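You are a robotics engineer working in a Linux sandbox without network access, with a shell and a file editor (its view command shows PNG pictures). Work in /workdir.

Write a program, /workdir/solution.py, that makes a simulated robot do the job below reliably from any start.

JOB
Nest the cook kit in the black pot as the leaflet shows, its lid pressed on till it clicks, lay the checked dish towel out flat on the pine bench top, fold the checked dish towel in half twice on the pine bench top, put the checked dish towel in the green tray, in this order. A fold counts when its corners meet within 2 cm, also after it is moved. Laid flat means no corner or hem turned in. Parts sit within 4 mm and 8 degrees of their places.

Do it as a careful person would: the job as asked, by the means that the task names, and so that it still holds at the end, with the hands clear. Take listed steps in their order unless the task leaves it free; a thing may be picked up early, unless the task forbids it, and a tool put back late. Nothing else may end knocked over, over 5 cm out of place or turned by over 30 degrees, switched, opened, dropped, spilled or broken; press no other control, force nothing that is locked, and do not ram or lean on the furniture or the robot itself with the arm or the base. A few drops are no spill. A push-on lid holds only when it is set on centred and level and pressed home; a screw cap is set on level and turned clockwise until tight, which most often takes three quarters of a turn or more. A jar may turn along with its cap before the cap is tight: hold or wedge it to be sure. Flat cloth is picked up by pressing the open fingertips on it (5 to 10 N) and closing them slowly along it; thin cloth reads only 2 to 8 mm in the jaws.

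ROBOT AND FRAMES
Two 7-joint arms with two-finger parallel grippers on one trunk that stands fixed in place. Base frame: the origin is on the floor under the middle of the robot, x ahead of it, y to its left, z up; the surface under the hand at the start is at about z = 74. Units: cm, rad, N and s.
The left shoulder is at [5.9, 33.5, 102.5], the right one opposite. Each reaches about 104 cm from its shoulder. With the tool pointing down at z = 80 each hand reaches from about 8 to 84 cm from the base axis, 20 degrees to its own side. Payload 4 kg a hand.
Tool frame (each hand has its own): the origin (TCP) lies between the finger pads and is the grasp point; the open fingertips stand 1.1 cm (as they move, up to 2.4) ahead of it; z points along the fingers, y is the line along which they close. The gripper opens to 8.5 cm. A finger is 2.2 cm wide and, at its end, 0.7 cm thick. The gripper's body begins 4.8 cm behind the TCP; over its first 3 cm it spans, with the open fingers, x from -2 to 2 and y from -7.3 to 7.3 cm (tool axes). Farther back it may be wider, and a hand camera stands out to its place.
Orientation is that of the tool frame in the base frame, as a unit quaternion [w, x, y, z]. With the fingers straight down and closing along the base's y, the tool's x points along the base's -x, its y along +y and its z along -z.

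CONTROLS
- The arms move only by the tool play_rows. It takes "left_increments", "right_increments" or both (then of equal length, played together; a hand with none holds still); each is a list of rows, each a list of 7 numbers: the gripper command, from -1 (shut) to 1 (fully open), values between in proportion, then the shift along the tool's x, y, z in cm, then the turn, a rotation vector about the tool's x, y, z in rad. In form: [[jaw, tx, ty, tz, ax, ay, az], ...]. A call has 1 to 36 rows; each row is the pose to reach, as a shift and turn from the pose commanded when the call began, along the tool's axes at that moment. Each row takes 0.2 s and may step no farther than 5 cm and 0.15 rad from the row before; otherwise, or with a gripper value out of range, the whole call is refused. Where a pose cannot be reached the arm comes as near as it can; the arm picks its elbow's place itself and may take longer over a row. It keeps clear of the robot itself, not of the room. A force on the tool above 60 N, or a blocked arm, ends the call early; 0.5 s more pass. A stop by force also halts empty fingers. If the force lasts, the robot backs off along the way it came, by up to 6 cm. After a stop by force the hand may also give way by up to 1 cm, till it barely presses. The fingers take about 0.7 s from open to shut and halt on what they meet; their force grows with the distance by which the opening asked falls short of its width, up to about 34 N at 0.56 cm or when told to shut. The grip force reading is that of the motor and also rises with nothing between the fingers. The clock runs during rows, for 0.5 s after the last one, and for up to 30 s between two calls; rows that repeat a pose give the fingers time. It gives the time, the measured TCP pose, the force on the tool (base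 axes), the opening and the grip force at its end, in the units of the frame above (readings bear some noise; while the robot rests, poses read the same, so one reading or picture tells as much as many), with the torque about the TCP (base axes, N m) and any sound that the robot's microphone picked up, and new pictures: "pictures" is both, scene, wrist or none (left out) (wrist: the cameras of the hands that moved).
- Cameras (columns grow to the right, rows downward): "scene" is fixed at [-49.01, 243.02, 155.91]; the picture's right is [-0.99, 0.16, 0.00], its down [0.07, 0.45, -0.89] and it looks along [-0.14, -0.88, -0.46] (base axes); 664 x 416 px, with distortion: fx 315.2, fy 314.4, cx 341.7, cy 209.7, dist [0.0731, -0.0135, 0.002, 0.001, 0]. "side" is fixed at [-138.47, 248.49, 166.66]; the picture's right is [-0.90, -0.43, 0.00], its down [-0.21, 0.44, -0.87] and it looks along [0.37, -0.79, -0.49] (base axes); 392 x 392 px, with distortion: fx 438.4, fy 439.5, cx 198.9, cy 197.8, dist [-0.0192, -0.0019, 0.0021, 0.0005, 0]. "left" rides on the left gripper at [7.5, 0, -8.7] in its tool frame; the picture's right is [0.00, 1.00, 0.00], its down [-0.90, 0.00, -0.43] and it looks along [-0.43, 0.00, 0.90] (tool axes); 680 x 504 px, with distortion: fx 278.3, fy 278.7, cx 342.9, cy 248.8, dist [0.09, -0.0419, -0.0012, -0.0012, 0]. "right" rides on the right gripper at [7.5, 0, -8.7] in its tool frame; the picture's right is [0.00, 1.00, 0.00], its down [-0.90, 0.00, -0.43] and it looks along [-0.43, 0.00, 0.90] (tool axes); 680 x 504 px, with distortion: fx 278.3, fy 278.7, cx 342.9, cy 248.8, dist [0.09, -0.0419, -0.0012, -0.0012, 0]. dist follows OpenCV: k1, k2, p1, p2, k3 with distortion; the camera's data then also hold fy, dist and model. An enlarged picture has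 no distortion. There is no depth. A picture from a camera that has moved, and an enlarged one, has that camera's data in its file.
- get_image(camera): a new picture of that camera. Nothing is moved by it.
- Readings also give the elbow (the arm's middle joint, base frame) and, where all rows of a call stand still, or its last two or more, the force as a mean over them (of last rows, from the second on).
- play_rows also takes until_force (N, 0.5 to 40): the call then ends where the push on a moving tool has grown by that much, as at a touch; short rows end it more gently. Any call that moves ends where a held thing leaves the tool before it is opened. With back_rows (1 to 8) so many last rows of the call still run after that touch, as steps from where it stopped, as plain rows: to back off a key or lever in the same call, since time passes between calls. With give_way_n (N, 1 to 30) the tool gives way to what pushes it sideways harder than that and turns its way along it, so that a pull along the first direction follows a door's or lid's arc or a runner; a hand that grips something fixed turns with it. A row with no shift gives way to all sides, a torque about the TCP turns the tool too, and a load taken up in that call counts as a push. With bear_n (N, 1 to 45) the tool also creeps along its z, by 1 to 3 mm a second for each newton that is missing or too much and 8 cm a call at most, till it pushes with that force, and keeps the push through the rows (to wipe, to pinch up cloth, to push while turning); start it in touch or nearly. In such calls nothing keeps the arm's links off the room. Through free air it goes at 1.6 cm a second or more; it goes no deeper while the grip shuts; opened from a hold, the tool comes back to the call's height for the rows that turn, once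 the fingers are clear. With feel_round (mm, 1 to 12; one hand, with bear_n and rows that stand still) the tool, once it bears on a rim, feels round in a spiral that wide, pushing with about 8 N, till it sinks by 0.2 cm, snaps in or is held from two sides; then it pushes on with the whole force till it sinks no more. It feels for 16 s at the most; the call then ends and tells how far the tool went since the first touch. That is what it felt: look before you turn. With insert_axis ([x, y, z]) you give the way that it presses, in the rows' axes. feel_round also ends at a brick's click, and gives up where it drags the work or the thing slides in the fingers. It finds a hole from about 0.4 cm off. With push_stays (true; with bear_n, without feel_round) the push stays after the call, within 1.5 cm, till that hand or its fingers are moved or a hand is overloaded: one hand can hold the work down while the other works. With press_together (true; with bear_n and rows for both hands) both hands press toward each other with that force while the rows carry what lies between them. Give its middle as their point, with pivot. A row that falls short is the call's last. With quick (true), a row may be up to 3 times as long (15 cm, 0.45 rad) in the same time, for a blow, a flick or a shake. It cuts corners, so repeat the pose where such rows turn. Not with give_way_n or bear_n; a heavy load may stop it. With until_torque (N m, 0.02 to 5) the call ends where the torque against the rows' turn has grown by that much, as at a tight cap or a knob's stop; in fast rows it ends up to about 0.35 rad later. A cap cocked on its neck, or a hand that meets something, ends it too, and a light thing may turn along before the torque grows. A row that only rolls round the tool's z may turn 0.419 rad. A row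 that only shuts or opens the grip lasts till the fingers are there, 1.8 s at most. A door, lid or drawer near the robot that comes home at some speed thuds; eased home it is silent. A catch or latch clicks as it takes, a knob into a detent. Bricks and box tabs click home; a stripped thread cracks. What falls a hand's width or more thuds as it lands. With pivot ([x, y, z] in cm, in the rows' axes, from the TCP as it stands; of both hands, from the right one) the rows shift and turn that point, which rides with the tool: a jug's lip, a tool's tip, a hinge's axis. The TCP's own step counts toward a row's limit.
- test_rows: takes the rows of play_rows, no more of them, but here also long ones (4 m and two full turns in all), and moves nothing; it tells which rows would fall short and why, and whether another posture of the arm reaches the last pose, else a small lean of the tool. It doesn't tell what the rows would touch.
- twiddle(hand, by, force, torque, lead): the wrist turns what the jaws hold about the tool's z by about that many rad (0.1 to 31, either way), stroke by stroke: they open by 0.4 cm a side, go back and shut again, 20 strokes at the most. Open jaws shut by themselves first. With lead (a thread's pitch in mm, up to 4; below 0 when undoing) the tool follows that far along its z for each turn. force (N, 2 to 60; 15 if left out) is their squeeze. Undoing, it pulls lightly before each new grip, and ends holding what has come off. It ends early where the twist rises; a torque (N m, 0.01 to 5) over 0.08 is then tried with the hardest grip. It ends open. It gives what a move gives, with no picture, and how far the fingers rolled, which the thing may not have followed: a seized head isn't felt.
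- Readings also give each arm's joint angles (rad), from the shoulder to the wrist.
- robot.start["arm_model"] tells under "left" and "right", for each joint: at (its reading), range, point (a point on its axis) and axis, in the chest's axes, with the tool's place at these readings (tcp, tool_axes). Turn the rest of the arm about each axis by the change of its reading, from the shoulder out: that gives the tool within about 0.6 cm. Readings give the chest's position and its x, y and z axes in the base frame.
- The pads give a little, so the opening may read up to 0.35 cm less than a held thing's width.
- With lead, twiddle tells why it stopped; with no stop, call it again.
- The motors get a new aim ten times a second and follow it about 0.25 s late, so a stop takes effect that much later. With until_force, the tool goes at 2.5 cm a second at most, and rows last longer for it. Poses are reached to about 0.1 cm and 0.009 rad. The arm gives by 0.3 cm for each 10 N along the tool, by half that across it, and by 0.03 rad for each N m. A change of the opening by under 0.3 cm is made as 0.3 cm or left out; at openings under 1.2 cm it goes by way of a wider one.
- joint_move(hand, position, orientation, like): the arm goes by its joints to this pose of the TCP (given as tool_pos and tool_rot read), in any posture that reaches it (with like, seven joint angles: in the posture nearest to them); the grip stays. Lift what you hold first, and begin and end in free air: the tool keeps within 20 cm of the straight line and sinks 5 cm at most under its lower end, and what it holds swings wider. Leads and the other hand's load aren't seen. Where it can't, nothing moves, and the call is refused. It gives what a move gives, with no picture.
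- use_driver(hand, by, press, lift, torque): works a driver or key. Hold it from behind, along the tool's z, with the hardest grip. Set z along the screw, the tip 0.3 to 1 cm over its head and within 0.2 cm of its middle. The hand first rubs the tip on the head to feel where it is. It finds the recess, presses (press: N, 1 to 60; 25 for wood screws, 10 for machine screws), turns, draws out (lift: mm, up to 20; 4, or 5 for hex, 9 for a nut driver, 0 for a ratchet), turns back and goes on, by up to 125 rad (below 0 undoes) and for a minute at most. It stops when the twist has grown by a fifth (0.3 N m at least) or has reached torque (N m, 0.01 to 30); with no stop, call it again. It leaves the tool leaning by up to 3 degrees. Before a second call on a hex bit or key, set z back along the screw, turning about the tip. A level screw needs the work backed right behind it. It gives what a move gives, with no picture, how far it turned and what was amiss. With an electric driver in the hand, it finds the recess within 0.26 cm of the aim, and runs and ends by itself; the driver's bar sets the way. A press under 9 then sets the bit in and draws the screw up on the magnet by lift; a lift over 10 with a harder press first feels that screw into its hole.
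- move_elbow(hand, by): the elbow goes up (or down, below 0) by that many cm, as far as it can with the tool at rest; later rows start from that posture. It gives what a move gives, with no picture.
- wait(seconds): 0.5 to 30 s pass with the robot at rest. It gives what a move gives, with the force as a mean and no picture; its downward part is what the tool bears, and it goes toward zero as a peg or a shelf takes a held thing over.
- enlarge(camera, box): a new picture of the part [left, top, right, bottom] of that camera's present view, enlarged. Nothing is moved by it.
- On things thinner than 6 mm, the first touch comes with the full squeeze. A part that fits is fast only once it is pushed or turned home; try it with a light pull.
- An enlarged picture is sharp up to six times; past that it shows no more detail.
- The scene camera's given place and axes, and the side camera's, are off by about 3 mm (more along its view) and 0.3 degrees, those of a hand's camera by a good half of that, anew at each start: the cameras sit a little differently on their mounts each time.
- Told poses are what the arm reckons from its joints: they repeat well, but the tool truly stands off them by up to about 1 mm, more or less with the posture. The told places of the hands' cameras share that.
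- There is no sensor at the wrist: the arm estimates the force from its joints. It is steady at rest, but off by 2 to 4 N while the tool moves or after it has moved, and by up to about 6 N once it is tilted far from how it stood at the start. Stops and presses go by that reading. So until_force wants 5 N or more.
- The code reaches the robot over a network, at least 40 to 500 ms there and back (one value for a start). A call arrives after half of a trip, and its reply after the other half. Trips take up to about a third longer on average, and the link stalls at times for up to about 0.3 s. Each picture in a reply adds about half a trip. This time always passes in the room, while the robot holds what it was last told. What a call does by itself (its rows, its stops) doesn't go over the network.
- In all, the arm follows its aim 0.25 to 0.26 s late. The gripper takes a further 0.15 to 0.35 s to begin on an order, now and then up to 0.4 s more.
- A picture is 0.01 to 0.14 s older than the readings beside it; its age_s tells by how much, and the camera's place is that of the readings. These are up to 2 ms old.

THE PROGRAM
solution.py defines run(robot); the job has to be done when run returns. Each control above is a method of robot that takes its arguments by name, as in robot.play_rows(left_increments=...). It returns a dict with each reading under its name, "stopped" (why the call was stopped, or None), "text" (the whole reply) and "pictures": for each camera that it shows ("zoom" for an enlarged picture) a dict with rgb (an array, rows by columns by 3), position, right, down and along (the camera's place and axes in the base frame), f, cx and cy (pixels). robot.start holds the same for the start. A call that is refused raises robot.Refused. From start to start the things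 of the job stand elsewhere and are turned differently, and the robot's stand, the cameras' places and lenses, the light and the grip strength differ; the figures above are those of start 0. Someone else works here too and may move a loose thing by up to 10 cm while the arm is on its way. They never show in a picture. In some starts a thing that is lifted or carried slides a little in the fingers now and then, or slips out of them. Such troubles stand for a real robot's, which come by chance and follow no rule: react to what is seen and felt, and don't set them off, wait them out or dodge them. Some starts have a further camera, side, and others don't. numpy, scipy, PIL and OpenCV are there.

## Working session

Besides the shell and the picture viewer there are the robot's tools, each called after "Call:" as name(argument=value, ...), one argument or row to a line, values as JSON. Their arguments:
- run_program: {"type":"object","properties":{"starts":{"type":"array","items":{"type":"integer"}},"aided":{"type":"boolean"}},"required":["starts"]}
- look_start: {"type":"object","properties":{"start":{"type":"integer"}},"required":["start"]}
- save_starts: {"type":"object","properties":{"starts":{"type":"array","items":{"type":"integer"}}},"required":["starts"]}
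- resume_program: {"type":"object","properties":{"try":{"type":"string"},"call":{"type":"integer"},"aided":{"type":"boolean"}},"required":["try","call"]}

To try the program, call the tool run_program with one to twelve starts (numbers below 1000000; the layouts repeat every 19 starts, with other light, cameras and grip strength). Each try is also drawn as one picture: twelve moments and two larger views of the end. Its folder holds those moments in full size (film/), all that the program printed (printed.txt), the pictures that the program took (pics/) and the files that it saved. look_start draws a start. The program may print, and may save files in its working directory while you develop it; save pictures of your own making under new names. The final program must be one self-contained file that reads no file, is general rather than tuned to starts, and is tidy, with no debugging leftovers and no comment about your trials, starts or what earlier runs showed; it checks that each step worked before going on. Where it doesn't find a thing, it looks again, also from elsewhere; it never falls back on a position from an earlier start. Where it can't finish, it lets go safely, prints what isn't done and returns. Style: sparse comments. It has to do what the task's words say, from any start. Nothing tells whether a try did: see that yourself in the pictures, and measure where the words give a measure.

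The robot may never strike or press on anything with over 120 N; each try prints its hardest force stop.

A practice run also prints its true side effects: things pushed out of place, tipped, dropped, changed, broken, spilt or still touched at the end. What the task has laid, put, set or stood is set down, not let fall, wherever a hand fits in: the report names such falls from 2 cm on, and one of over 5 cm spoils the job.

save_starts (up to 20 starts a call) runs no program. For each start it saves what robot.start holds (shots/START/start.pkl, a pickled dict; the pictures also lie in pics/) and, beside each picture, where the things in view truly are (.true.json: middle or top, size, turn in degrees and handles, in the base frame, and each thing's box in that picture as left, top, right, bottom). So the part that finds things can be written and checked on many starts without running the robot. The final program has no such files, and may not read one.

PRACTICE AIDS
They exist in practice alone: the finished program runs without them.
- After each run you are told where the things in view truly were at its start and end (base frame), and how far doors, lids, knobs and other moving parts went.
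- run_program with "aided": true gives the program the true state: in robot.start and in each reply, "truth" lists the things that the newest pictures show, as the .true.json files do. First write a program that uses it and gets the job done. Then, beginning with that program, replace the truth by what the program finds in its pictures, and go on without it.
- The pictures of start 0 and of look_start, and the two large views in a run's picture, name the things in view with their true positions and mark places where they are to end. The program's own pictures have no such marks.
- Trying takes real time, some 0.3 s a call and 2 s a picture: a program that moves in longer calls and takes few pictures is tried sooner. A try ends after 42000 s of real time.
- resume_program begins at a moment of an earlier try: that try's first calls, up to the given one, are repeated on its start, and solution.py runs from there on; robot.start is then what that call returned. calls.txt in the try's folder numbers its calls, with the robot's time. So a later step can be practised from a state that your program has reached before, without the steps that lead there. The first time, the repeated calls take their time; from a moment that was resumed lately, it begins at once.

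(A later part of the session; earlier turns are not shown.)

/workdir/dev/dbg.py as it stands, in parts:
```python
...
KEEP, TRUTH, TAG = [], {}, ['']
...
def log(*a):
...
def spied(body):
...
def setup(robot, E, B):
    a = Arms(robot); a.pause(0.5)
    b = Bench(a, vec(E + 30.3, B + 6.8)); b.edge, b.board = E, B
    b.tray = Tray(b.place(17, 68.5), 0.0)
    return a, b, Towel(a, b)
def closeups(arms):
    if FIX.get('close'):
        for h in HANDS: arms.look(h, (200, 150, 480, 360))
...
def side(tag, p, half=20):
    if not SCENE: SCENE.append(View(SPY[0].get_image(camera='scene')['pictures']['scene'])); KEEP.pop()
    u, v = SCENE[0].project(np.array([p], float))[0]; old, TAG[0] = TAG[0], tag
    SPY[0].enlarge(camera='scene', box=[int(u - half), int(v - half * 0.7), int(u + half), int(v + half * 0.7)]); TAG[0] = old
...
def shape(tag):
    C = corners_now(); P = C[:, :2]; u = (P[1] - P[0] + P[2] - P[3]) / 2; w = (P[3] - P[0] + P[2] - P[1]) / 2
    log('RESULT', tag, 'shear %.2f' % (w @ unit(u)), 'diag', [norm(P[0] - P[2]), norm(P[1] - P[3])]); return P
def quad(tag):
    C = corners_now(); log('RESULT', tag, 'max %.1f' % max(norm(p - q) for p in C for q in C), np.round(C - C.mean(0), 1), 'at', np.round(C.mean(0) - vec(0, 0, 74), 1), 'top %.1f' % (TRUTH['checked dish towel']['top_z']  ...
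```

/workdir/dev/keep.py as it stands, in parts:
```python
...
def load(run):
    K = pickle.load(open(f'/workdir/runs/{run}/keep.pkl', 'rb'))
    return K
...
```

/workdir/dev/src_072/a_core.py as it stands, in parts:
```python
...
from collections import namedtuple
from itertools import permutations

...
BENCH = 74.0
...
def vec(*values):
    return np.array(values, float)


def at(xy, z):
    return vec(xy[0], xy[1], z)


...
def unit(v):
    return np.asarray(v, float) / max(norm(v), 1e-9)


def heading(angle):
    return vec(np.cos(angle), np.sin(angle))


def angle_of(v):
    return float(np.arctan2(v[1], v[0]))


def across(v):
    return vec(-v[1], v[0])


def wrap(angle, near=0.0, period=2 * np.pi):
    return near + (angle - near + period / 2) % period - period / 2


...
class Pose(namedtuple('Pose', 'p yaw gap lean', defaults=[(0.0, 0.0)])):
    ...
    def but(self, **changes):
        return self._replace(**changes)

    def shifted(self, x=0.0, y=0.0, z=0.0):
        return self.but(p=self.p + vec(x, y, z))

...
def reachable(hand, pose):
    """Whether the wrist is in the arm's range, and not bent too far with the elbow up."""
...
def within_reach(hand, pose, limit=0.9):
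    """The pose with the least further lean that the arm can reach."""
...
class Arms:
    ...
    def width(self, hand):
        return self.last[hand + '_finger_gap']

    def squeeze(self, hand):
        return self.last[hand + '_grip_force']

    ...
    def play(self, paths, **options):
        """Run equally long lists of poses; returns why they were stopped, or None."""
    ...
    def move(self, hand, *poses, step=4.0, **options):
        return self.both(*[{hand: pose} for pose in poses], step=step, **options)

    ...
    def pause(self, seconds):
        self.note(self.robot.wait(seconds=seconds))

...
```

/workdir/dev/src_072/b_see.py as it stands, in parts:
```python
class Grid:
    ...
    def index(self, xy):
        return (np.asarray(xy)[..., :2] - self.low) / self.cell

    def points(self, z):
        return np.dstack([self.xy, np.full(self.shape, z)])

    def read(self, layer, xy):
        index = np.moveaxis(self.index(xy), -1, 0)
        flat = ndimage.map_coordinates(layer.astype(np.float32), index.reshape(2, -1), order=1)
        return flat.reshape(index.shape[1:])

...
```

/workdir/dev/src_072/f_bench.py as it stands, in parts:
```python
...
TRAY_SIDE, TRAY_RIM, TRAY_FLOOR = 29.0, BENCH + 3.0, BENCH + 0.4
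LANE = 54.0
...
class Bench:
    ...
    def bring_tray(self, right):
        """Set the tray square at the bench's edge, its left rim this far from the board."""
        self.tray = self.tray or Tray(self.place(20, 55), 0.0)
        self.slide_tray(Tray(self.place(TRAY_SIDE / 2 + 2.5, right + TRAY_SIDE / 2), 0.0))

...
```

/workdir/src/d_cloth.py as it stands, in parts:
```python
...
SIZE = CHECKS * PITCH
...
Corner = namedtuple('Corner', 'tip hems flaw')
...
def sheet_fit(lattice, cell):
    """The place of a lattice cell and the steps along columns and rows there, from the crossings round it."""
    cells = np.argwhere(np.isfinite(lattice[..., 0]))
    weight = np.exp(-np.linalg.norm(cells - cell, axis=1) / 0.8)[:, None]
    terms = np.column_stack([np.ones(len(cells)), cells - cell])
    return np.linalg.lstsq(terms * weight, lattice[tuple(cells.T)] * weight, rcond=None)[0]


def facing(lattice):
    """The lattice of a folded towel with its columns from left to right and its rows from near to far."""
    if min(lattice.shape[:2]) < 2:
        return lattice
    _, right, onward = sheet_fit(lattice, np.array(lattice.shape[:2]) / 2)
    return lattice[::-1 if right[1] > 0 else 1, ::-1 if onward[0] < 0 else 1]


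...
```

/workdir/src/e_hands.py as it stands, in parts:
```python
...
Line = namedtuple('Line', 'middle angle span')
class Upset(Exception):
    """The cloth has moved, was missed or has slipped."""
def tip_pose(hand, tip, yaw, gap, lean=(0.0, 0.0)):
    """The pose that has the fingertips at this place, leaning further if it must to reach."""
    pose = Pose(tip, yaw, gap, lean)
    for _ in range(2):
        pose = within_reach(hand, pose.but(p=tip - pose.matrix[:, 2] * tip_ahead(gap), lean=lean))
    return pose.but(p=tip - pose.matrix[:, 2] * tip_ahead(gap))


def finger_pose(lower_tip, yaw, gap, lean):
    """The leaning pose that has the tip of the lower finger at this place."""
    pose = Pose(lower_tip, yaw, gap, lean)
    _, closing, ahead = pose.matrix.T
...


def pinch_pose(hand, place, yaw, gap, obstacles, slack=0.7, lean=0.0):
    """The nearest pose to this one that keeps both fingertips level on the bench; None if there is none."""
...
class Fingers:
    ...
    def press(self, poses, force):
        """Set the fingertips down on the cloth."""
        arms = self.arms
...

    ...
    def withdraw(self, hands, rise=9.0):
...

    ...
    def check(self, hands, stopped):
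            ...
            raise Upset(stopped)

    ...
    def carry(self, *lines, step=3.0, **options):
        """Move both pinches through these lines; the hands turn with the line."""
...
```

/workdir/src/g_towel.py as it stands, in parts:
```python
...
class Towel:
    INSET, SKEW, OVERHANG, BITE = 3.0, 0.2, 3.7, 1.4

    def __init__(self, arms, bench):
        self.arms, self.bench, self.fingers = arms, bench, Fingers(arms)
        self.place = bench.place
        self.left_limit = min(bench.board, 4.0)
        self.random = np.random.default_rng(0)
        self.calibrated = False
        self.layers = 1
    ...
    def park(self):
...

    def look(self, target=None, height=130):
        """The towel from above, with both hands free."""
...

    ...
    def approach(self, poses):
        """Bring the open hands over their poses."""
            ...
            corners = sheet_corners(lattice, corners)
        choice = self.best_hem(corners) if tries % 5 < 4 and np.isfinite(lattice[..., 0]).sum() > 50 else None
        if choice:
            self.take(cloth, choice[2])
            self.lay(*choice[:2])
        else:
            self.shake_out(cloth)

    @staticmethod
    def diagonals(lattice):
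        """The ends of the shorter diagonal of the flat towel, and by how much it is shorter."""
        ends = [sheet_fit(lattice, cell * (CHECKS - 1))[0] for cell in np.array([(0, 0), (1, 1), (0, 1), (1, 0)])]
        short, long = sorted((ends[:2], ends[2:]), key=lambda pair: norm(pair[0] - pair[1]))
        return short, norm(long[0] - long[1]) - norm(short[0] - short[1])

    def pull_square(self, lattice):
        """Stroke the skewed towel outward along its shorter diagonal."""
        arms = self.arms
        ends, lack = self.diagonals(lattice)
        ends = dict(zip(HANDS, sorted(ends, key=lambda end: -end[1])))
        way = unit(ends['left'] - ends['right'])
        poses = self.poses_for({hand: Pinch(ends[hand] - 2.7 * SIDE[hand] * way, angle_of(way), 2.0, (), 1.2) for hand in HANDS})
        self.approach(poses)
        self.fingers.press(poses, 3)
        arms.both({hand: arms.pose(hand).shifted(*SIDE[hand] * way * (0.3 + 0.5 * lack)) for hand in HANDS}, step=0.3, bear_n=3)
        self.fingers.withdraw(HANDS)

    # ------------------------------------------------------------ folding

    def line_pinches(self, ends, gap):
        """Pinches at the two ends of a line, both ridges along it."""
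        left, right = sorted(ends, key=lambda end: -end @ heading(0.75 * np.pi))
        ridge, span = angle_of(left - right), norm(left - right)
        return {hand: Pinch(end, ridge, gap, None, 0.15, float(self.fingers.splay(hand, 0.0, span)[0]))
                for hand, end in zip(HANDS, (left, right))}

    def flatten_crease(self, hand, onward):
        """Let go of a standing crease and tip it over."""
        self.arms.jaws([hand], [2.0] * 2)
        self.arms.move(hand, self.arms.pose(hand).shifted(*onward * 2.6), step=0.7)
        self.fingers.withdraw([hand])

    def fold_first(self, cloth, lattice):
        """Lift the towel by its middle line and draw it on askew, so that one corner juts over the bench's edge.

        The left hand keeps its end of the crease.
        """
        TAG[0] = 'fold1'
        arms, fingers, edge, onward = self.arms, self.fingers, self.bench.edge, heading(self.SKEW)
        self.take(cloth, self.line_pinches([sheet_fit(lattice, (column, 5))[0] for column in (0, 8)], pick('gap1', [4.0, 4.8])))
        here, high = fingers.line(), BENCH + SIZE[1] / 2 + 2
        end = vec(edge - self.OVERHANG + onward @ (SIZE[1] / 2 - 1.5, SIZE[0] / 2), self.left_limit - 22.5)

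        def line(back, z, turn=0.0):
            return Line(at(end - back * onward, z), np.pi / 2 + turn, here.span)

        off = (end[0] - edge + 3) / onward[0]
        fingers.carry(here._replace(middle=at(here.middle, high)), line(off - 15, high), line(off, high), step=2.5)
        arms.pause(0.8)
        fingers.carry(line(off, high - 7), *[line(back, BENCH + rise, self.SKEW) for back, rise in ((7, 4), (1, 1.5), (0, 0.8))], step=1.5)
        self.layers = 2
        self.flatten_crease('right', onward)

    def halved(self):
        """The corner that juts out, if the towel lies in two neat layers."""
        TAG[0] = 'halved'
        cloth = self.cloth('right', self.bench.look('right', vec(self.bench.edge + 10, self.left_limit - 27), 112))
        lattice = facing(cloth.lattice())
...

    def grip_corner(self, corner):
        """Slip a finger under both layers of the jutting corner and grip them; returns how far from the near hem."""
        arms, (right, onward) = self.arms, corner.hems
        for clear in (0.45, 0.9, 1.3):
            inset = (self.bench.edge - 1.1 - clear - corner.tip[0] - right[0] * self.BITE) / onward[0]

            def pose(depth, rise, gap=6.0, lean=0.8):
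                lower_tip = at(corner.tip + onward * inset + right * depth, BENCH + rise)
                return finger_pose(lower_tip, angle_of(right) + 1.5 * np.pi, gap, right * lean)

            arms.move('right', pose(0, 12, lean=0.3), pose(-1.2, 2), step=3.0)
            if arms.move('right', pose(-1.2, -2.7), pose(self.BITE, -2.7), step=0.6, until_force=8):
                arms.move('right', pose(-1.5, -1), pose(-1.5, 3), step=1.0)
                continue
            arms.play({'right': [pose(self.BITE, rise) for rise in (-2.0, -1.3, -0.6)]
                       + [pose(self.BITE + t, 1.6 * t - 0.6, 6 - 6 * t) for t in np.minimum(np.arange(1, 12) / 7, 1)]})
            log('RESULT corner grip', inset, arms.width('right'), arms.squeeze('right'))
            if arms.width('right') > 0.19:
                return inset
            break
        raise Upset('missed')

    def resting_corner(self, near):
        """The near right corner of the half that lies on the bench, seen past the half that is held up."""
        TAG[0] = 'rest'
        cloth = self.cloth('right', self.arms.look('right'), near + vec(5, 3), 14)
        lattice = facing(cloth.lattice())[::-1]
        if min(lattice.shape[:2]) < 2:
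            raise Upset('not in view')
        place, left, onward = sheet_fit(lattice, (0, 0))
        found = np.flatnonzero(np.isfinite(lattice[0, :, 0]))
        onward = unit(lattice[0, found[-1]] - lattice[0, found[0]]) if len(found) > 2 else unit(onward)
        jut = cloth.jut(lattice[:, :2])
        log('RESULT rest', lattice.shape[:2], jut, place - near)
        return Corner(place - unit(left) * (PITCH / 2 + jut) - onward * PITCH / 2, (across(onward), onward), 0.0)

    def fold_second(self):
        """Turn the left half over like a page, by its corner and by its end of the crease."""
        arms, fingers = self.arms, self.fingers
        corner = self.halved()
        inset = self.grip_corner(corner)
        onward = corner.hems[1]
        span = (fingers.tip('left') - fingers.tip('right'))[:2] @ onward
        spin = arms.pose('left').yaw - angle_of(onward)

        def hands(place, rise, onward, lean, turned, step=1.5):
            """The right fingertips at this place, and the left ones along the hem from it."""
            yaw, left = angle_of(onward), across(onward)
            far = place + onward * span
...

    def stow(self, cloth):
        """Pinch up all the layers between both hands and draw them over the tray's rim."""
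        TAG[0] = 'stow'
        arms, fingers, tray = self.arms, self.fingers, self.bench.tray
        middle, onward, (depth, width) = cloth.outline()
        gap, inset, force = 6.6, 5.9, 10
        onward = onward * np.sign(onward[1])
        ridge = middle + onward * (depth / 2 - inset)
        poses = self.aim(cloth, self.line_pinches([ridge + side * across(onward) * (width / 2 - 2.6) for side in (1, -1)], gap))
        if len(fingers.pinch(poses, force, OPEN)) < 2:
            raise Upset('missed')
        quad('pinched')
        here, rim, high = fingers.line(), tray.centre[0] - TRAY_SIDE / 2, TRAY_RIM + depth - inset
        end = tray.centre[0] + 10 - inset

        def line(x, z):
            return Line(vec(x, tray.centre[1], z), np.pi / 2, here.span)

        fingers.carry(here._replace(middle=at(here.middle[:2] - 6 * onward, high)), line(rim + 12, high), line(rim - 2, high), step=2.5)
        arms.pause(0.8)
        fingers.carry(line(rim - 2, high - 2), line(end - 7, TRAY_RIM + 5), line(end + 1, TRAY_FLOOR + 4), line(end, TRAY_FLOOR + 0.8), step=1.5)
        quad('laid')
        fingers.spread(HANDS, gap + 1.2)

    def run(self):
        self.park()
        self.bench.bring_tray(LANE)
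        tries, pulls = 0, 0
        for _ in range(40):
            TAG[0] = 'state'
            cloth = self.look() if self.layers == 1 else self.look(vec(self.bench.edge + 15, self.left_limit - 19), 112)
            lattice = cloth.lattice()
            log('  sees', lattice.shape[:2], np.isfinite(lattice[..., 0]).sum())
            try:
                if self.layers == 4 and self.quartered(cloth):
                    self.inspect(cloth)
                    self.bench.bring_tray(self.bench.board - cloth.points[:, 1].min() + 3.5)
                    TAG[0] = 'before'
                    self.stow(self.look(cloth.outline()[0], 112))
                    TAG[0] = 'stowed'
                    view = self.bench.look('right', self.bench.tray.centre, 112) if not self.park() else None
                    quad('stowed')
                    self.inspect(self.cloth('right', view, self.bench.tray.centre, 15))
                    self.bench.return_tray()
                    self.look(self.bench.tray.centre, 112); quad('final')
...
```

```bash
cd /workdir && cat src/b_see.py src/d_cloth.py; cat mk.sh; cat dev/lg.sh lg.sh 2>/dev/null; ls; ls tries | tail -20
```

```text
class Grid:
    """A square-celled map of a level patch; rows run along x, columns along y."""

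    def __init__(self, low, high, cell):
        self.low, self.cell = np.asarray(low, float), cell
        self.shape = tuple(np.ceil((np.asarray(high) - self.low) / cell).astype(int))
        self.xy = self.place(np.moveaxis(np.indices(self.shape), 0, -1))

    def place(self, index):
        return self.low + np.asarray(index) * self.cell

    def index(self, xy):
        return (np.asarray(xy)[..., :2] - self.low) / self.cell

    def points(self, z):
        return np.dstack([self.xy, np.full(self.shape, z)])

    def read(self, layer, xy):
        index = np.moveaxis(self.index(xy), -1, 0)
        flat = ndimage.map_coordinates(layer.astype(np.float32), index.reshape(2, -1), order=1)
        return flat.reshape(index.shape[1:])

    def peak(self, layer):
        return self.place(np.unravel_index(layer.argmax(), self.shape)), float(layer.max())

    def distance(self, xy):
        return np.linalg.norm(self.xy - xy, axis=-1)

    def disc(self, outer, inner=-1.0):
        """Offsets of a kernel's cells, and weights that average over a ring."""
        reach = int(np.ceil(outer / self.cell)) + 1
        offsets = np.moveaxis(np.mgrid[-reach:reach + 1, -reach:reach + 1], 0, -1) * self.cell
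        radius = np.linalg.norm(offsets, axis=-1)
        weight = np.clip(np.minimum(outer - radius, radius - inner) / self.cell + 0.5, 0, 1)
        return offsets, (weight / weight.sum()).astype(np.float32)

    def ring_mean(self, layer, outer, inner=-1.0):
        return correlate(layer, self.disc(outer, inner)[1])


def correlate(layer, kernel):
    return cv2.filter2D(layer.astype(np.float32), -1, kernel.astype(np.float32), borderType=cv2.BORDER_CONSTANT)


def blur(layer, sigma):
    return cv2.GaussianBlur(layer.astype(np.float32), (0, 0), sigma)


def ramp(value, low, high):
    return np.clip((value - low) / (high - low), 0, 1)


def log_colour(colours):
    return np.log(colours + 14.0)


LIGHT, RED, BLUE = range(3)


def tints(colours, reference):
    """Lightness, redness and blueness against a reference colour."""
    change = log_colour(colours) - reference
    return np.stack([change.mean(-1), change[..., 0] - change[..., 1], change[..., 2] - change[..., 1]], -1)


def pine_colour(view):
    """The colour of the bench top in this picture: the brighter, warmer part of what lies level with it."""
    points = Grid((25, -80), (80, 55), 1.0).points(BENCH)
    colours, seen = view.sample(points)
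    colours = log_colour(colours[seen & view.past_fingers(points)])
    warmth = colours[:, 0] - colours[:, 2]
    colours = colours[warmth >= np.percentile(warmth, 30)]
    lightness = colours.mean(1)
    return np.median(colours[lightness >= np.median(lightness)], axis=0)


def edge_field(colours, seen, soft=0.035):
    """Edge direction as a doubled angle, of length near 1 on a clear edge."""
    smooth = blur(log_colour(colours), 0.8)
    dx, dy = np.gradient(smooth, axis=(0, 1))
    xx, yy, xy = (blur((a * b).mean(-1), 0.8) for a, b in ((dx, dx), (dy, dy), (dx, dy)))
    scale = seen / (xx + yy + soft ** 2)
    return (xx - yy) * scale, 2 * xy * scale


def circle_evidence(grid, colours, seen, radius):
    """For each cell, how much of a circle round it lies on edges that run along it."""
    cosine, sine = edge_field(colours, seen)
    offsets, weight = grid.disc(radius + 0.1, radius - 0.1)
    angle = 2 * np.arctan2(offsets[..., 1], offsets[..., 0])
    return correlate(cosine, weight * np.cos(angle)) + correlate(sine, weight * np.sin(angle))


Circle = namedtuple('Circle', 'centre radius support')


def fit_circle(view, centre, z, radius, reach=0.5, spread=0.0, bright=False):
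    """The level circle that best fits the edges (or bright lines) near a guess; support is 0 to 1."""
    spokes = heading(np.linspace(0, 2 * np.pi, 120, endpoint=False)).T
    cell = 0.02
    for span in (reach, 0.12):
        margin = 1.5 * span + spread + 0.4
        radii = np.arange(radius - margin, radius + margin, cell)
        ring = centre + spokes[:, None] * radii[None, :, None]
        colours, seen = view.sample(np.dstack([ring, np.full(ring.shape[:2], z)]))
        smooth = ndimage.gaussian_filter(log_colour(colours), (0.7, 0.05 / cell, 0), mode=('wrap', 'nearest', 'nearest'))
        if bright:
            light = smooth.mean(-1)
            strength = np.maximum(light - ndimage.grey_opening(light, (1, int(0.4 / cell))), 0) * 6 * seen
        else:
            strength = np.sqrt((np.gradient(smooth, cell, axis=1) ** 2).mean(-1)) * seen
        strength /= strength + 1.2
        steps = np.linspace(-span, span, 25)
        shifts = np.stack(np.meshgrid(steps, steps), -1).reshape(-1, 2)
        best = Circle(centre, radius, -1.0)
        for size in radius + np.arange(-spread, spread + 1e-6, 0.01):
            where = (size + shifts @ spokes.T - radii[0]) / cell
            rays = np.broadcast_to(np.arange(len(spokes)), where.shape)
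            scores = ndimage.map_coordinates(strength, [rays, where], order=1).mean(1)
            if scores.max() > best.support:
                best = Circle(centre + shifts[scores.argmax()], size, float(scores.max()))
        centre = best.centre
    return best


# ---------------------------------------------------------------- seeing the towel

PITCH = 3.96
CHECKS = np.array([9, 11])
SIZE = CHECKS * PITCH
WHITE, PALE, DARK = 0.3, 0.75, 1.04

# A corner: its tip, the directions of its short and its long hem, and how unlike a flat corner it looks.
Corner = namedtuple('Corner', 'tip hems flaw')


def weave(along, over):
    """The towel's blueness at a place measured from a crossing, along and across the dark stripe."""
    pale, dark = (ramp(abs(wrap(distance, 0.0, PITCH)), 0.8, 0.35) for distance in (along, over))
    return WHITE + np.maximum(pale * (PALE - WHITE), dark * (DARK - WHITE))


def widened(grid, mask, radius):
    return ndimage.distance_transform_edt(~mask) * grid.cell <= radius


class Cloth:
    """What a picture shows of the towel, taken as lying on the bench."""

    def __init__(self, view, pine, low, high, gap=OPEN, z=BENCH + 0.3):
        self.grid = grid = Grid(low, high, 0.2)
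        points = grid.points(z)
        colours, seen = view.sample(points)
        self.seen = seen & view.past_fingers(points, gap)
        tint = tints(colours, pine)
        self.blue = np.clip(tint[..., BLUE] - tint[..., RED], 0, DARK) * ramp(tint[..., BLUE], -0.1, 0.05) * self.seen
        self.stripes = ndimage.binary_opening((self.blue > 0.55) & (tint[..., BLUE] > 0.3), iterations=1)
        labels, count = ndimage.label(~widened(grid, ~widened(grid, self.stripes, 2.4), 2.4))
        sizes = np.bincount(labels[self.stripes], minlength=count + 2)[1:]
        self.mask = ndimage.binary_fill_holes(labels == sizes.argmax() + 1)
        self.area = self.mask.sum() * grid.cell ** 2
        self.points = grid.xy[self.mask]

    def best_matches(self, scores, floor, spacing):
        """Places, layer numbers and values of the local best of a stack of score maps."""
        best, which = scores.max(0), scores.argmax(0)
        peaks = (best == ndimage.maximum_filter(best, int(spacing / self.grid.cell))) & (best > floor)
        return zip(self.grid.xy[peaks], which[peaks], best[peaks])

    def crossings(self):
        """Places where two stripes cross flat, and the dark stripe's direction at each."""
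        offsets, weight = self.grid.disc(1.7)
        mean = correlate(self.blue, weight)
        spread = np.sqrt(np.maximum(correlate(self.blue ** 2, weight) - mean ** 2, 0.02))
        angles, scores = np.arange(30) * np.pi / 30, []
        for angle in angles:
            pattern = weave(offsets @ heading(angle), offsets @ across(heading(angle)))
            pattern -= (pattern * weight).sum()
            scores.append(correlate(self.blue, pattern * weight / np.sqrt((pattern ** 2 * weight).sum())) / spread)
        found = list(self.best_matches(np.array(scores) * self.mask, 0.78, 4.6))
        return np.reshape([xy for xy, _, _ in found], (-1, 2)), [heading(angles[k]) for _, k, _ in found]

    def lattice(self):
        """The largest unbroken patch of crossings, as an array of places by column and row (nan: none)."""
        places, ways = self.crossings()
        free, best = set(range(len(places))), {(0, 0): vec(np.nan, np.nan)}
        while free:
            first = free.pop()
            patch, queue = {(0, 0): places[first]}, [((0, 0), ways[first])]
            for cell, way in queue:
                for step in ((1, 0), (-1, 0), (0, 1), (0, -1)):
                    onward = step[0] * way + step[1] * across(way)
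                    offsets = places - patch[cell]
                    misses = np.hypot((offsets @ onward - PITCH + 0.3) / 1.1, offsets @ across(onward) / 1.2)
                    k, there = misses.argmin(), (cell[0] + step[0], cell[1] + step[1])
                    if misses[k] < 1 and k in free and there not in patch and abs(ways[k] @ way) > 0.85:
                        free.remove(k)
                        patch[there] = places[k]
                        queue.append((there, ways[k] * np.sign(ways[k] @ way)))
            best = max(best, patch, key=len)
        cells = np.array(list(best)) - np.min(list(best), axis=0)
        lattice = np.full((*(cells.max(0) + 1), 2), np.nan)
        lattice[tuple(cells.T)] = list(best.values())
        return lattice

    def corners(self):
        """The corners that lie fairly flat with bare bench beside them, best first."""
        offsets, _ = self.grid.disc(5.6)
        shapes, flaws = [], []
        for angle in np.arange(48) * np.pi / 24:
            ways = heading(angle), across(heading(angle))
            a, b = offsets @ ways[0], offsets @ ways[1]
            inside = ramp(np.minimum(a, b) + PITCH / 2, -0.2, 0.2)
            weight = np.maximum(abs(a + 0.1), abs(b + 0.1)) < 2.9
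            beside = (abs(np.minimum(a, b) + 3.4) < 0.6) & (np.maximum(a, b) < 3.5)
            weight = weight / weight.sum()
            energy = correlate(self.blue ** 2, weight)
            clutter = correlate(self.stripes | ~self.seen, beside / beside.sum())
            for hems, pattern in ((ways, weave(a, b) * inside), (ways[::-1], weave(b, a) * inside)):
                error = energy - 2 * correlate(self.blue, weight * pattern) + (weight * pattern ** 2).sum()
                flaws.append(np.sqrt(np.maximum(error, 0)) + clutter)
                shapes.append(hems)
        found = [Corner(xy - PITCH / 2 * (shapes[k][0] + shapes[k][1]), shapes[k], -float(score))
                 for xy, k, score in self.best_matches(-np.array(flaws) - ~self.mask, -0.25, 8.0)]
        return sorted(found, key=lambda corner: corner.flaw)

    def short_stubs(self, lattice):
        """How many stripes end short of where the hem should be."""
        count = 0
        for rows in (lattice, lattice[::-1], lattice.swapaxes(0, 1), lattice.swapaxes(0, 1)[::-1]):
            outer = np.where(np.isnan(rows[0]), 2 * rows[1] - rows[2], rows[0])
            inner = np.where(np.isnan(rows[1]), (outer + rows[2]) / 2, rows[1])
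            for end, before in zip(outer[1:-1], inner[1:-1]):
                way = unit(end - before)
                spots = end + 1.4 * way + np.outer([-0.4, 0.0, 0.4], across(way))
                count += not (np.isfinite(spots).all() and self.grid.read(self.blue, spots).max() > 0.5)
        return count

    def jut(self, rows):
        """How far any layer's stripes reach past the hem that belongs to the first of these rows of crossings."""
        steps, reaches = np.arange(0.8, 6.0, 0.05), []
        for end, before in zip(rows[0], rows[1]):
            if np.isfinite(end + before).all():
                way = unit(end - before)
                spots = end + steps[:, None, None] * way + np.outer(np.linspace(-1.5, 1.5, 13), across(way))
                blue = self.grid.read(self.blue, spots).max(1)
                reaches.append(steps[blue > (WHITE + blue[0]) / 2].max(initial=0.0))
        return float(np.median(reaches or [0.0])) + 0.12 - PITCH / 2

    def shift_from(self, earlier, place):
        """How far the cloth round this place has moved since an earlier picture, or None if it is unlike."""
        offsets = np.moveaxis(np.mgrid[-30:31, -30:31], 0, -1) * 0.2
        shared = self.grid.read(self.seen, place + offsets) > 0.99
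        now = self.grid.read(blur(self.blue, 1.5), place + offsets)[shared]
        before = blur(earlier.blue, 1.0)
        best = np.zeros(2)
        for step in (0.25, 0.04):
            shifts = best + np.moveaxis(np.mgrid[-5:6, -5:6], 0, -1).reshape(-1, 2) * step
            scores = [np.nan_to_num(np.corrcoef(now, earlier.grid.read(before, place + offsets[shared] - shift))[0, 1])
                      for shift in shifts]
            best = shifts[np.argmax(scores)]
        log('  shift', best, max(scores))
        return best if max(scores) > 0.6 else None

    def outline(self):
        """The smallest rectangle round the cloth: its middle, the way of its shorter sides, and its sides."""
        middle, sides, degrees = cv2.minAreaRect(self.points.astype(np.float32))
        angle = np.radians(degrees) + np.pi / 2 * (sides[1] < sides[0])
        return vec(*middle), heading(wrap(angle, 0.0, np.pi)), np.sort(sides)


def sheet_fit(lattice, cell):
    """The place of a lattice cell and the steps along columns and rows there, from the crossings round it."""
    cells = np.argwhere(np.isfinite(lattice[..., 0]))
    weight = np.exp(-np.linalg.norm(cells - cell, axis=1) / 0.8)[:, None]
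    terms = np.column_stack([np.ones(len(cells)), cells - cell])
    return np.linalg.lstsq(terms * weight, lattice[tuple(cells.T)] * weight, rcond=None)[0]


def facing(lattice):
    """The lattice of a folded towel with its columns from left to right and its rows from near to far."""
    if min(lattice.shape[:2]) < 2:
        return lattice
    _, right, onward = sheet_fit(lattice, np.array(lattice.shape[:2]) / 2)
    return lattice[::-1 if right[1] > 0 else 1, ::-1 if onward[0] < 0 else 1]


def sheet_corners(lattice, found):
    """The corners of a whole lattice: as found where they lie flat, else where they belong."""
    corners = []
    for signs in ((1, 1), (1, -1), (-1, 1), (-1, -1)):
        place, *steps = sheet_fit(lattice, np.where(np.array(signs) > 0, 0, CHECKS - 1))
        hems = tuple(sign * unit(step) for sign, step in zip(signs, steps))
        missing = np.isnan(lattice[::signs[0], ::signs[1], 0][:2, :2])
        spare = Corner(place - PITCH / 2 * (hems[0] + hems[1]), hems, 0.25 + 0.06 * missing.sum())
        near = [corner for corner in found if norm(corner.tip - spare.tip) < 2 and not missing[0, 0]]
        corners.append(near[0] if near else spare)
    return corners


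def upper_corner(lattice, found):
    """The farthest corner of the layer that lies on top, or None if too little of that shows."""
    if np.isfinite(lattice[..., 0]).sum() < 8 or min(lattice.shape[:2]) < 2:
        return None
    place, *steps = sheet_fit(lattice, np.unravel_index(np.nanargmax(lattice[..., 0]), lattice.shape[:2]))
    hems = tuple(-np.sign(step[0]) * unit(step) for step in steps)
    spare = Corner(place - PITCH / 2 * (hems[0] + hems[1]), hems, 0.25)
    return next((corner for corner in found if norm(corner.tip - spare.tip) < 5), spare)
cd /workdir; cat src/*.py dev/dbg.py ${1:-dev/t.py} > solution.py; python3 -c "import ast;ast.parse(open('solution.py').read())"
cd /workdir; R=${1:-$(ls runs | tail -1)}; cat runs/$R*/log.txt | sed 's/^\[\([0-9]*\)[^]]*\] */\1 /; s/RESULT //; s/, /,/g' | grep -v "${2:-zzzz}" | cut -c1-170
all_truth.txt
dev
mk.sh
pics
runs
shots
solution.py
src
start0
vls: cannot access 'tries': No such file or directory
```

```bash
cd /workdir && ls runs | tail -13 && for s in 124 125 126 127 128 129 130 131 132 133 134 135; do grep -h "bench" runs/104_start$s/log.txt | cut -c1-70 | head -1; done; sh dev/lg.sh 104_start132 pick | tail -32; sed -n 236,252p runs/104_start132/calls.txt | cut -c1-120
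```

```text
103_start120
104_start124
104_start125
104_start126
104_start127
104_start128
104_start129
104_start130
104_start131
104_start132
104_start133
104_start134
104_start135
[84 146s p27] bench 31.75 1.96 1.11 0.33 pot says [31.7, 2.16]
[130 217s p33] bench 21.75 6.94 1.04 0.33 pot says [22.07, 6.89]
[128 196s p33] bench 26.50 11.76 0.99 0.33 pot says [27.17, 12.21]
[131 252s p33] bench 22.00 6.68 0.87 0.31 pot says [21.9, 6.88]
[130 192s p33] bench 21.50 6.64 1.01 0.33 pot says [22.09, 7.09]
[195 294s p48] bench 21.50 1.76 1.11 0.29 pot says [22.06, 2.46]
[161 258s p44] bench 22.00 6.96 0.88 0.36 pot says [22.12, 6.91]
[73 127s p26] bench 26.75 -27.65 0.90 0.17 pot says [-3.58, -11.7]
[130 216s p33] bench 21.75 11.64 1.02 0.32 pot says [21.9, 12.34]
[128 189s p33] bench 21.25 1.81 1.07 0.31 pot says [21.85, 2.01]
[127 226s p33] bench 27.00 6.68 1.01 0.33 pot says [26.87, 7.13]
[144 217s p37] bench 31.75 11.84 0.88 0.34 pot says [32.12, 12.04]
232 mounts [0.07,0.16,-0.22] [-0.14,-0.16,-0.0]
234 shift [-0.12,0.25] 0.99
235 shift [-0.04,0.08] 0.99
235 aim back [-0.22,-0.19]
240 pinched l 0.32/4 r 0.27/2
241 pinched l 0.24/26 r 0.24/17
251 fold1 bottom-top L [0.5,0.5,-0.9] R [0.0,0.0,-0.2]
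251 juts [0.34,-0.08,-0.01]
254 corner grip 1.65 0.32 10.40
257 rest [2.0,4.0] 0.02 [1.0,1.2]
259 aim [25.5,-22.55] [0.99,-0.12] true [[25.5,-22.1],[25.4,-22.1]]
270 state towel 25,-22,0.2 26,-23,0.9 27,-22,2.3 26,-22,0.1 0.26 top 2.3 sides 0.2 1.4 1.8 2.8
270 sees [4.0,5.0] 20
271 quartered max 2.8 [[-0.8,0.0,-0.7],[0.4,-0.5,0.0],[1.1,0.4,1.4],[-0.6,0.1,-0.8]] at [26.2,-22.2,0.9] top 2.3
271 outline [17.49,21.86]
276 tray [38.7,-57.4] [29.2,28.6] 0.00 true [38.6,-56.9,74.4] -90.00
279 rim 0.27 22.10
284 tray [38.7,-42.9] [28.6,28.6] 0.00 true [38.7,-42.8,74.4] -90.00
287 before towel 25,-22,0.2 26,-23,0.9 27,-22,2.3 26,-22,0.1 0.26 top 2.3 sides 0.2 1.4 1.8 2.8
289 shift [0.0,0.17] 0.99
290 shift [0.08,0.04] 0.94
295 pinched l 0.80/10 r 1.16/23
296 pinched l 0.77/13 r 1.16/23
297 pinched l 0.71/15 r 1.16/23
298 pinched max 2.6 [[-0.6,-0.1,-0.6],[0.4,-0.5,0.1],[0.9,0.4,1.3],[-0.6,0.1,-0.7]] at [26.0,-19.4,0.8] top 3.5
303 laid max 3.9 [[0.6,1.7,-0.6],[-0.8,-1.2,0.1],[0.1,-1.8,1.3],[0.1,1.4,-0.8]] at [34.6,-31.4,1.3] top 4.5
310 stowed max 4.2 [[0.6,1.7,-0.8],[-0.9,-1.2,0.2],[-0.1,-1.9,1.3],[0.4,1.5,-0.8]] at [33.6,-30.4,1.2] top 3.4
315 tray [38.7,-42.9] [28.6,28.6] 0.00 true [38.7,-42.8,74.4] -90.00
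318 rim 0.32 22.30
323 tray [42.24,-45.92] [28.76,28.78] 5.27 true [42.2,-45.9,74.4] -85.00
326 stack towel 36,-32,0.5 35,-35,1.4 36,-36,2.6 36,-32,0.5 0.24 top 3.4 sides 0.4 3.4 1.5 3.9
327 final max 4.2 [[0.5,1.8,-0.8],[-0.7,-1.3,0.2],[0.1,-1.8,1.3],[0.2,1.5,-0.8]] at [36.0,-34.0,1.2] top 3.4
236 461.0 s play_rows
237 463.0 s play_rows
238 465.1 s play_rows
239 473.2 s play_rows
240 474.0 s play_rows
241 476.3 s play_rows
242 481.9 s play_rows
243 485.6 s play_rows
244 487.0 s wait
245 491.9 s play_rows
246 493.8 s play_rows
247 495.2 s play_rows
248 496.7 s play_rows
249 498.3 s play_rows
250 501.6 s play_rows
251 501.7 s get_image
252 506.6 s play_rows
```

```bash
cd /workdir && python3 - <<'E'
import json,glob
for s in range(19):
    f=sorted(glob.glob(f'shots/{s}/pics/*scene*.true.json')+glob.glob(f'shots/{s}/*scene*.true.json'))
    if not f: continue
    t=json.load(open(f[0]))
    t=t if isinstance(t,list) else t.get('things',t)
    d={x['name']:x for x in t}
    p=d['black billy pot']['centre']; tr=d['camp tray']
    print(s, round(p[0]-30.3), round(p[1]-6.8), [round(v) for v in tr.get('top',tr.get('centre'))[:2]], tr.get('yaw'))
print(list(d))
E
```

```text
0 22 2 [40, -56] -93.0
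1 27 7 [47, -42] -77.0
2 32 12 [50, -48] -88.0
3 22 17 [42, -42] -98.0
4 27 2 [48, -55] -91.0
5 22 7 [42, -48] -73.0
6 22 2 [44, -54] -82.0
7 27 2 [47, -58] -91.0
8 22 17 [42, -35] -89.0
9 22 7 [43, -50] -96.0
10 32 2 [53, -48] -100.0
11 22 7 [40, -45] -87.0
12 27 12 [45, -42] -94.0
13 22 7 [40, -47] -95.0
14 22 7 [43, -44] -104.0
15 22 2 [42, -48] -80.0
16 22 7 [43, -44] -80.0
17 27 12 [45, -40] -91.0
18 22 12 [42, -46] -85.0
['windscreen ring', 'brass dish', 'purple can stove', 'orange flame cover', 'white fuel measure', 'billy lid', 'checked dish towel', 'pine bench top', 'camp tray', 'black billy pot', 'cook kit board']
```

```bash
cd /workdir && cp -r src dev/src_104 && python3 - <<'E'
import re
p='src/g_towel.py'; s=open(p).read()
s=s.replace("3.0, 0.2, 3.7, 1.4","3.0, 0.2, 3.2, 1.4")
a=s.index("    def grip_corner(self"); b=s.index("    def resting_corner")
s=s[:a]+'''    def scoop_pose(self, tip, way, lean, depth=0.0, rise=0.0, gap=6.0):
        """The right hand alongside the bench's edge, its lower fingertip `depth` past this tip."""
        return finger_pose(at(tip + way * depth, BENCH + rise), wrap(angle_of(way) + np.pi / 2, np.pi, np.pi), gap, way * lean)

    def scoop(self, corner, thinnest):
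        """Slip a finger under all layers of a jutting corner and grip them; returns how far from the near hem."""
        arms, (along, onward) = self.arms, corner.hems
        way = vec(np.sin(self.SKEW), np.cos(self.SKEW) * np.sign(along[1]))
        for clear, lean in ((0.45, 0.8), (0.8, 0.72), (1.2, 0.64)):
            inset = (self.bench.edge - 1.1 - clear - corner.tip[0] - way[0] * self.BITE) / onward[0]
            pose = partial(self.scoop_pose, corner.tip + onward * inset, way, lean)
            arms.move('right', within_reach('right', pose(0, 12).but(lean=way * 0.4)), pose(-1.2, 2), step=3.0)
            if arms.move('right', pose(-1.2, -2.4), pose(self.BITE, -2.4), step=0.6, until_force=8):
                arms.move('right', pose(-1.5, -1), pose(-1.5, 3), step=1.0)
                continue
            arms.play({'right': [pose(self.BITE, rise) for rise in (-1.8, -1.2, -0.6)]
                       + [pose(self.BITE + t, 1.6 * t - 0.6, 6 - 6 * t) for t in np.minimum(np.arange(1, 12) / 7, 1)]})
            log('RESULT corner grip', inset, arms.width('right'), arms.squeeze('right'))
            if arms.width('right') > thinnest:
                return inset
            break
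        raise Upset('missed')

'''+s[b:]
s=s.replace("inset = self.grip_corner(corner)","inset = self.scoop(corner, 0.19)")
a=s.index("    def stow(self"); b=s.index("    def run(self)")
s=s[:a]+'''    @staticmethod
    def loose_corner(cloth):
        """The near right corner of the quartered towel, where its four corners meet."""
        lattice = facing(cloth.lattice())[::-1]
        log('  loose', lattice.shape[:2], np.isfinite(lattice[..., 0]).sum())
        if lattice.shape[0] < 4 or lattice.shape[1] < 5:
            raise Upset('not quartered')
        place, left, onward = sheet_fit(lattice, (0.5, 0.5))
        return Corner(place - left - onward, (unit(left), unit(onward)), 0.0)

    def slide_out(self, corner):
        """Press on the quartered towel and slide it until its loose corners jut over the bench's edge."""
        arms, way = self.arms, heading(np.pi / 2 - self.SKEW)
        goal = vec(self.bench.edge - self.OVERHANG, corner.tip[1])
        while not reachable('right', self.scoop_pose(goal + vec(1.4, 1.0), way, 0.76, self.BITE + 1)):
            goal[1] -= 0.5
        start, end = [pinch_pose('right', tip + 4.4 * onward + 6.0 * across(onward), angle_of(onward) + np.pi, 7.0, [], 0.0, 0.3)
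                      for tip, onward in ((corner.tip, corner.hems[1]), (goal, heading(-0.08)))]
        self.approach({'right': start})
        self.fingers.press({'right': start}, 4)
        arms.move('right', end.shifted(*arms.pose('right').p - start.p), step=0.7, bear_n=4)
        self.fingers.withdraw(['right'])
        return goal

    def stow(self, cloth):
        """Take the towel by its four corners and draw it into the tray along the tray's diagonal."""
        TAG[0] = 'stow'
        arms, fingers, tray = self.arms, self.fingers, self.bench.tray
        goal = self.slide_out(self.loose_corner(cloth))
        corner = self.loose_corner(self.cloth('right', self.bench.look('right', goal + vec(10, 6), 108)))
        quad('slid'); log('  tip', corner.tip, goal)
        self.scoop(corner, 0.3)
        quad('gripped')
        way = heading(-np.pi / 4)

        def pose(ahead, rise, lean):
            return tip_pose('right', at(tray.centre + way * ahead, TRAY_FLOOR + rise), 1.5 * np.pi, 0.0, lean)

        here, tip = arms.pose('right'), fingers.tip('right')
        fingers.check(['right'], arms.move('right', tip_pose('right', tip + vec(5, 3, 12), here.yaw, 0.0, here.lean * 0.6),
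                                           tip_pose('right', tip + vec(8, 3, 30), here.yaw, 0.0), pose(-23, 31, (0, -0.3)), step=2.5))
        arms.pause(0.8)
        side('hang', at(fingers.tip('right'), 90), 26)
        fingers.check(['right'], arms.move('right', pose(-23, 28, (0, -0.3)), pose(-9, 25, (0, -0.3)), pose(7, 9, (-0.2, -0.1)),
                                           pose(12.5, 2.5, (-0.35, 0)), pose(12.5, 1.2, (-0.35, 0)), step=1.5))
        quad('laid'); closeups(arms)
        here = arms.pose('right')
        arms.play({'right': [finger_pose(fingers.tip('right'), here.yaw, gap, here.lean) for gap in (1.2, 1.8, 1.8, 1.8)]})
        arms.move('right', arms.pose('right').shifted(x=2.5, z=0.3), step=0.7, until_force=8)
        fingers.withdraw(['right'])

'''+s[b:]
s=s.replace("self.bench.bring_tray(self.bench.board - cloth.points[:, 1].min() + 3.5)","self.bench.bring_tray(min(LANE, self.bench.board + 39))")
open(p,'w').write(s)
p='src/a_core.py'; s=open(p).read()
s=s.replace("from itertools import","from functools import partial\nfrom itertools import"); open(p,'w').write(s)
p='src/f_bench.py'; s=open(p).read()
s=s.replace("self.place(TRAY_SIDE / 2 + 2.5, right","self.place(TRAY_SIDE / 2 + 6.5, right"); open(p,'w').write(s)
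E
cat > dev/t_v4.py <<'E'

def body(robot):
    a, b, t = setup(robot, 21.75, 11.64); fingers = t.fingers; a.gap.update(left=0.0, right=0.0); self = t
    a.mount.update(left=vec(0.07,0.16,-0.22), right=vec(-0.14,-0.16,0))
    edge, onward = b.edge, heading(t.SKEW); here = fingers.line(); high = here.middle[2]
    end = vec(edge - self.OVERHANG + onward @ (SIZE[1] / 2 - 1.5, SIZE[0] / 2), self.left_limit - 22.5)
    def line(back, z, turn=0.0): return Line(at(end - back * onward, z), np.pi / 2 + turn, here.span)
    off = (end[0] - edge + 3) / onward[0]
    fingers.carry(line(off, high - 7), *[line(back, BENCH + rise, self.SKEW) for back, rise in ((7, 4), (1, 1.5), (0, 0.8))], step=1.5)
    self.layers = 2
    self.flatten_crease('right', onward)
    t.fold_second()
    TAG[0] = 'end'; t.park(); b.bring_tray(min(LANE, b.board + 39))
    cloth = t.look(vec(b.edge + 15, t.left_limit - 19), 112); quad('end')
    t.stow(cloth)
    TAG[0] = 'end'; b.look('right', b.tray.centre, 108); quad('stowed')
run = spied(body)
E
sh mk.sh dev/t_v4.py
```

```text
(no output)
```

Call:
resume_program(
  try="104_start132",
  call=244,
  aided=true,
)

```text
start 132: the program ran to its end; ended at 620 s after 67 calls; force stops 0; side effects: camp tray was pushed out of place; picture: runs/105_start132/film.png
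truly, at the start (base frame, cm): windscreen ring middle [53.1, 37.2, 77.7], turned -139.0 degrees; brass dish middle [30.1, 36.0, 75.9], turned 127.0 degrees; purple can stove middle [41.5, 34.5, 77.2], turned -90.0 degrees; orange flame cover middle [41.3, 17.5, 76.7], turned -90.0 degrees; white fuel measure middle [49.1, 27.2, 75.7], turned -150.0 degrees; billy lid middle [27.4, 17.7, 76.3], turned -96.0 degrees; checked dish towel middle [52.7, -5.8, 76.5], its own corners [[53.0, -19.5, 74.1], [48.2, -8.9, 74.1], [60.0, 5.4, 74.1], [53.4, -9.5, 79.6]], 17% lying open; pine bench top top [61.5, -10.5, 74.0], turned 90.0 degrees; camp tray top [42.2, -45.7, 74.4], turned -85.0 degrees; cook kit board middle [42.5, 26.0, 75.0], turned -90.0 degrees; black billy pot middle [52.3, 18.8, 78.8], turned -90.0 degrees
truly, at the end (base frame, cm): windscreen ring middle [52.3, 19.1, 78.0], turned -139.0 degrees; brass dish middle [52.2, 19.1, 76.2], turned 129.0 degrees; purple can stove middle [52.2, 19.0, 77.7], turned -140.0 degrees; orange flame cover middle [52.3, 19.0, 79.7], turned -90.0 degrees; white fuel measure middle [52.3, 19.1, 80.9], turned -151.0 degrees; billy lid middle [52.3, 19.0, 83.4], turned -92.0 degrees; checked dish towel middle [44.7, -54.6, 75.0], its own corners [[53.6, -64.1, 74.6], [53.8, -63.6, 75.2], [53.3, -63.5, 76.0], [53.5, -64.0, 74.5]], 25% lying open; pine bench top top [61.5, -10.5, 74.0], turned 90.0 degrees; camp tray top [42.7, -53.5, 74.4], turned -90.0 degrees; green tray middle [42.7, -53.5, 75.5], turned -90.0 degrees; cook kit board middle [42.5, 26.0, 75.0], turned -90.0 degrees; black billy pot middle [52.3, 19.0, 78.8], turned -90.0 degrees; green camp t-shirt middle [71.1, -46.0, 77.5], its own corners (two of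 the hem, then the upper outer ends) [[79.2, -46.5, 74.2], [71.6, -48.3, 74.1], [69.5, -36.2, 74.1], [77.2, -53.3, 74.3]], the middle of its top edge [61.9, -40.7, 74.2], 17% lying open
truly, parts that move: brown kit box right side turns from 90 (shut) to 0 (open) degrees: 0 at the start, 0 to 0 on the way, 0 at the end
```

```bash
cd /workdir && sh dev/lg.sh "" pick; cat dev/raw.py; python3 dev/raw.py - 3 520
```

```text
8 fold1 bottom-top L [0.2,0.7,-0.7] R [0.4,0.0,-0.1]
8 juts [0.22,-0.16,-0.06]
11 corner grip 1.11 0.32 9.60
14 rest [2.0,4.0] -0.06 [0.2,1.41]
16 aim [25.21,-22.27] [0.99,-0.12] true [[25.6,-21.9],[25.2,-21.7]]
27 tray [38.7,-57.2] [29.2,28.6] 0.00 true [38.6,-56.9,74.4] -90.00
30 rim 0.27 21.50
35 tray [42.7,-53.5] [28.6,28.6] 0.00 true [42.7,-53.5,74.4] -90.00
38 end towel 25,-22,0.2 26,-23,0.9 26,-22,2.2 26,-22,0.1 0.26 top 2.2 sides 0.2 1.3 1.6 2.3
39 end max 2.4 [[-0.6,0.1,-0.6],[0.3,-0.5,0.1],[0.6,0.4,1.4],[-0.4,0.1,-0.8]] at [25.9,-22.5,0.8] top 2.2
39 loose [4.0,5.0] 20
48 loose [4.0,5.0] 18
49 slid max 2.6 [[-0.2,0.0,-0.9],[0.2,-0.4,0.5],[-0.4,0.2,1.5],[0.2,0.1,-1.0]] at [19.6,-40.3,-0.5] top 1.7
49 tip [19.31,-40.57] [18.55,-40.0]
52 corner grip 0.62 0.44 26.10
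53 gripped max 1.7 [[-0.5,0.1,-0.1],[0.4,-0.4,0.4],[0.2,-0.3,0.5],[-0.1,0.7,-0.8]] at [19.3,-39.3,2.4] top 2.9
61 laid max 1.5 [[0.1,-0.4,0.0],[0.1,0.3,0.4],[0.0,0.1,0.4],[-0.2,0.0,-1.0]] at [52.2,-63.2,3.7] top 4.1
67 stowed max 1.6 [[0.1,-0.3,-0.5],[0.2,0.2,0.1],[-0.2,0.3,0.9],[-0.0,-0.2,-0.6]] at [53.6,-63.8,1.1] top 2.8
"""raw.py RUN cols width [indices]"""
exec(open('/workdir/dev/tops.py').read().split("if __name__")[0])
R = sorted(os.listdir('/workdir/runs'))[-1] if sys.argv[1] == '-' else sys.argv[1]
K = load(R); I = eval('[' + sys.argv[4] + ']') if len(sys.argv) > 4 else range(len(K)); w = int(sys.argv[3]); ims = []
for i in I:
    if i < len(K) and K[i]["pictures"] and K[i]["tag"]:
        im = bgr(pic(K[i])); ims.append(label(cv2.resize(im, (w, im.shape[0] * w // im.shape[1]), interpolation=cv2.INTER_AREA), f'{i} {K[i]["tag"]}'))
sheet(ims, int(sys.argv[2]))
```

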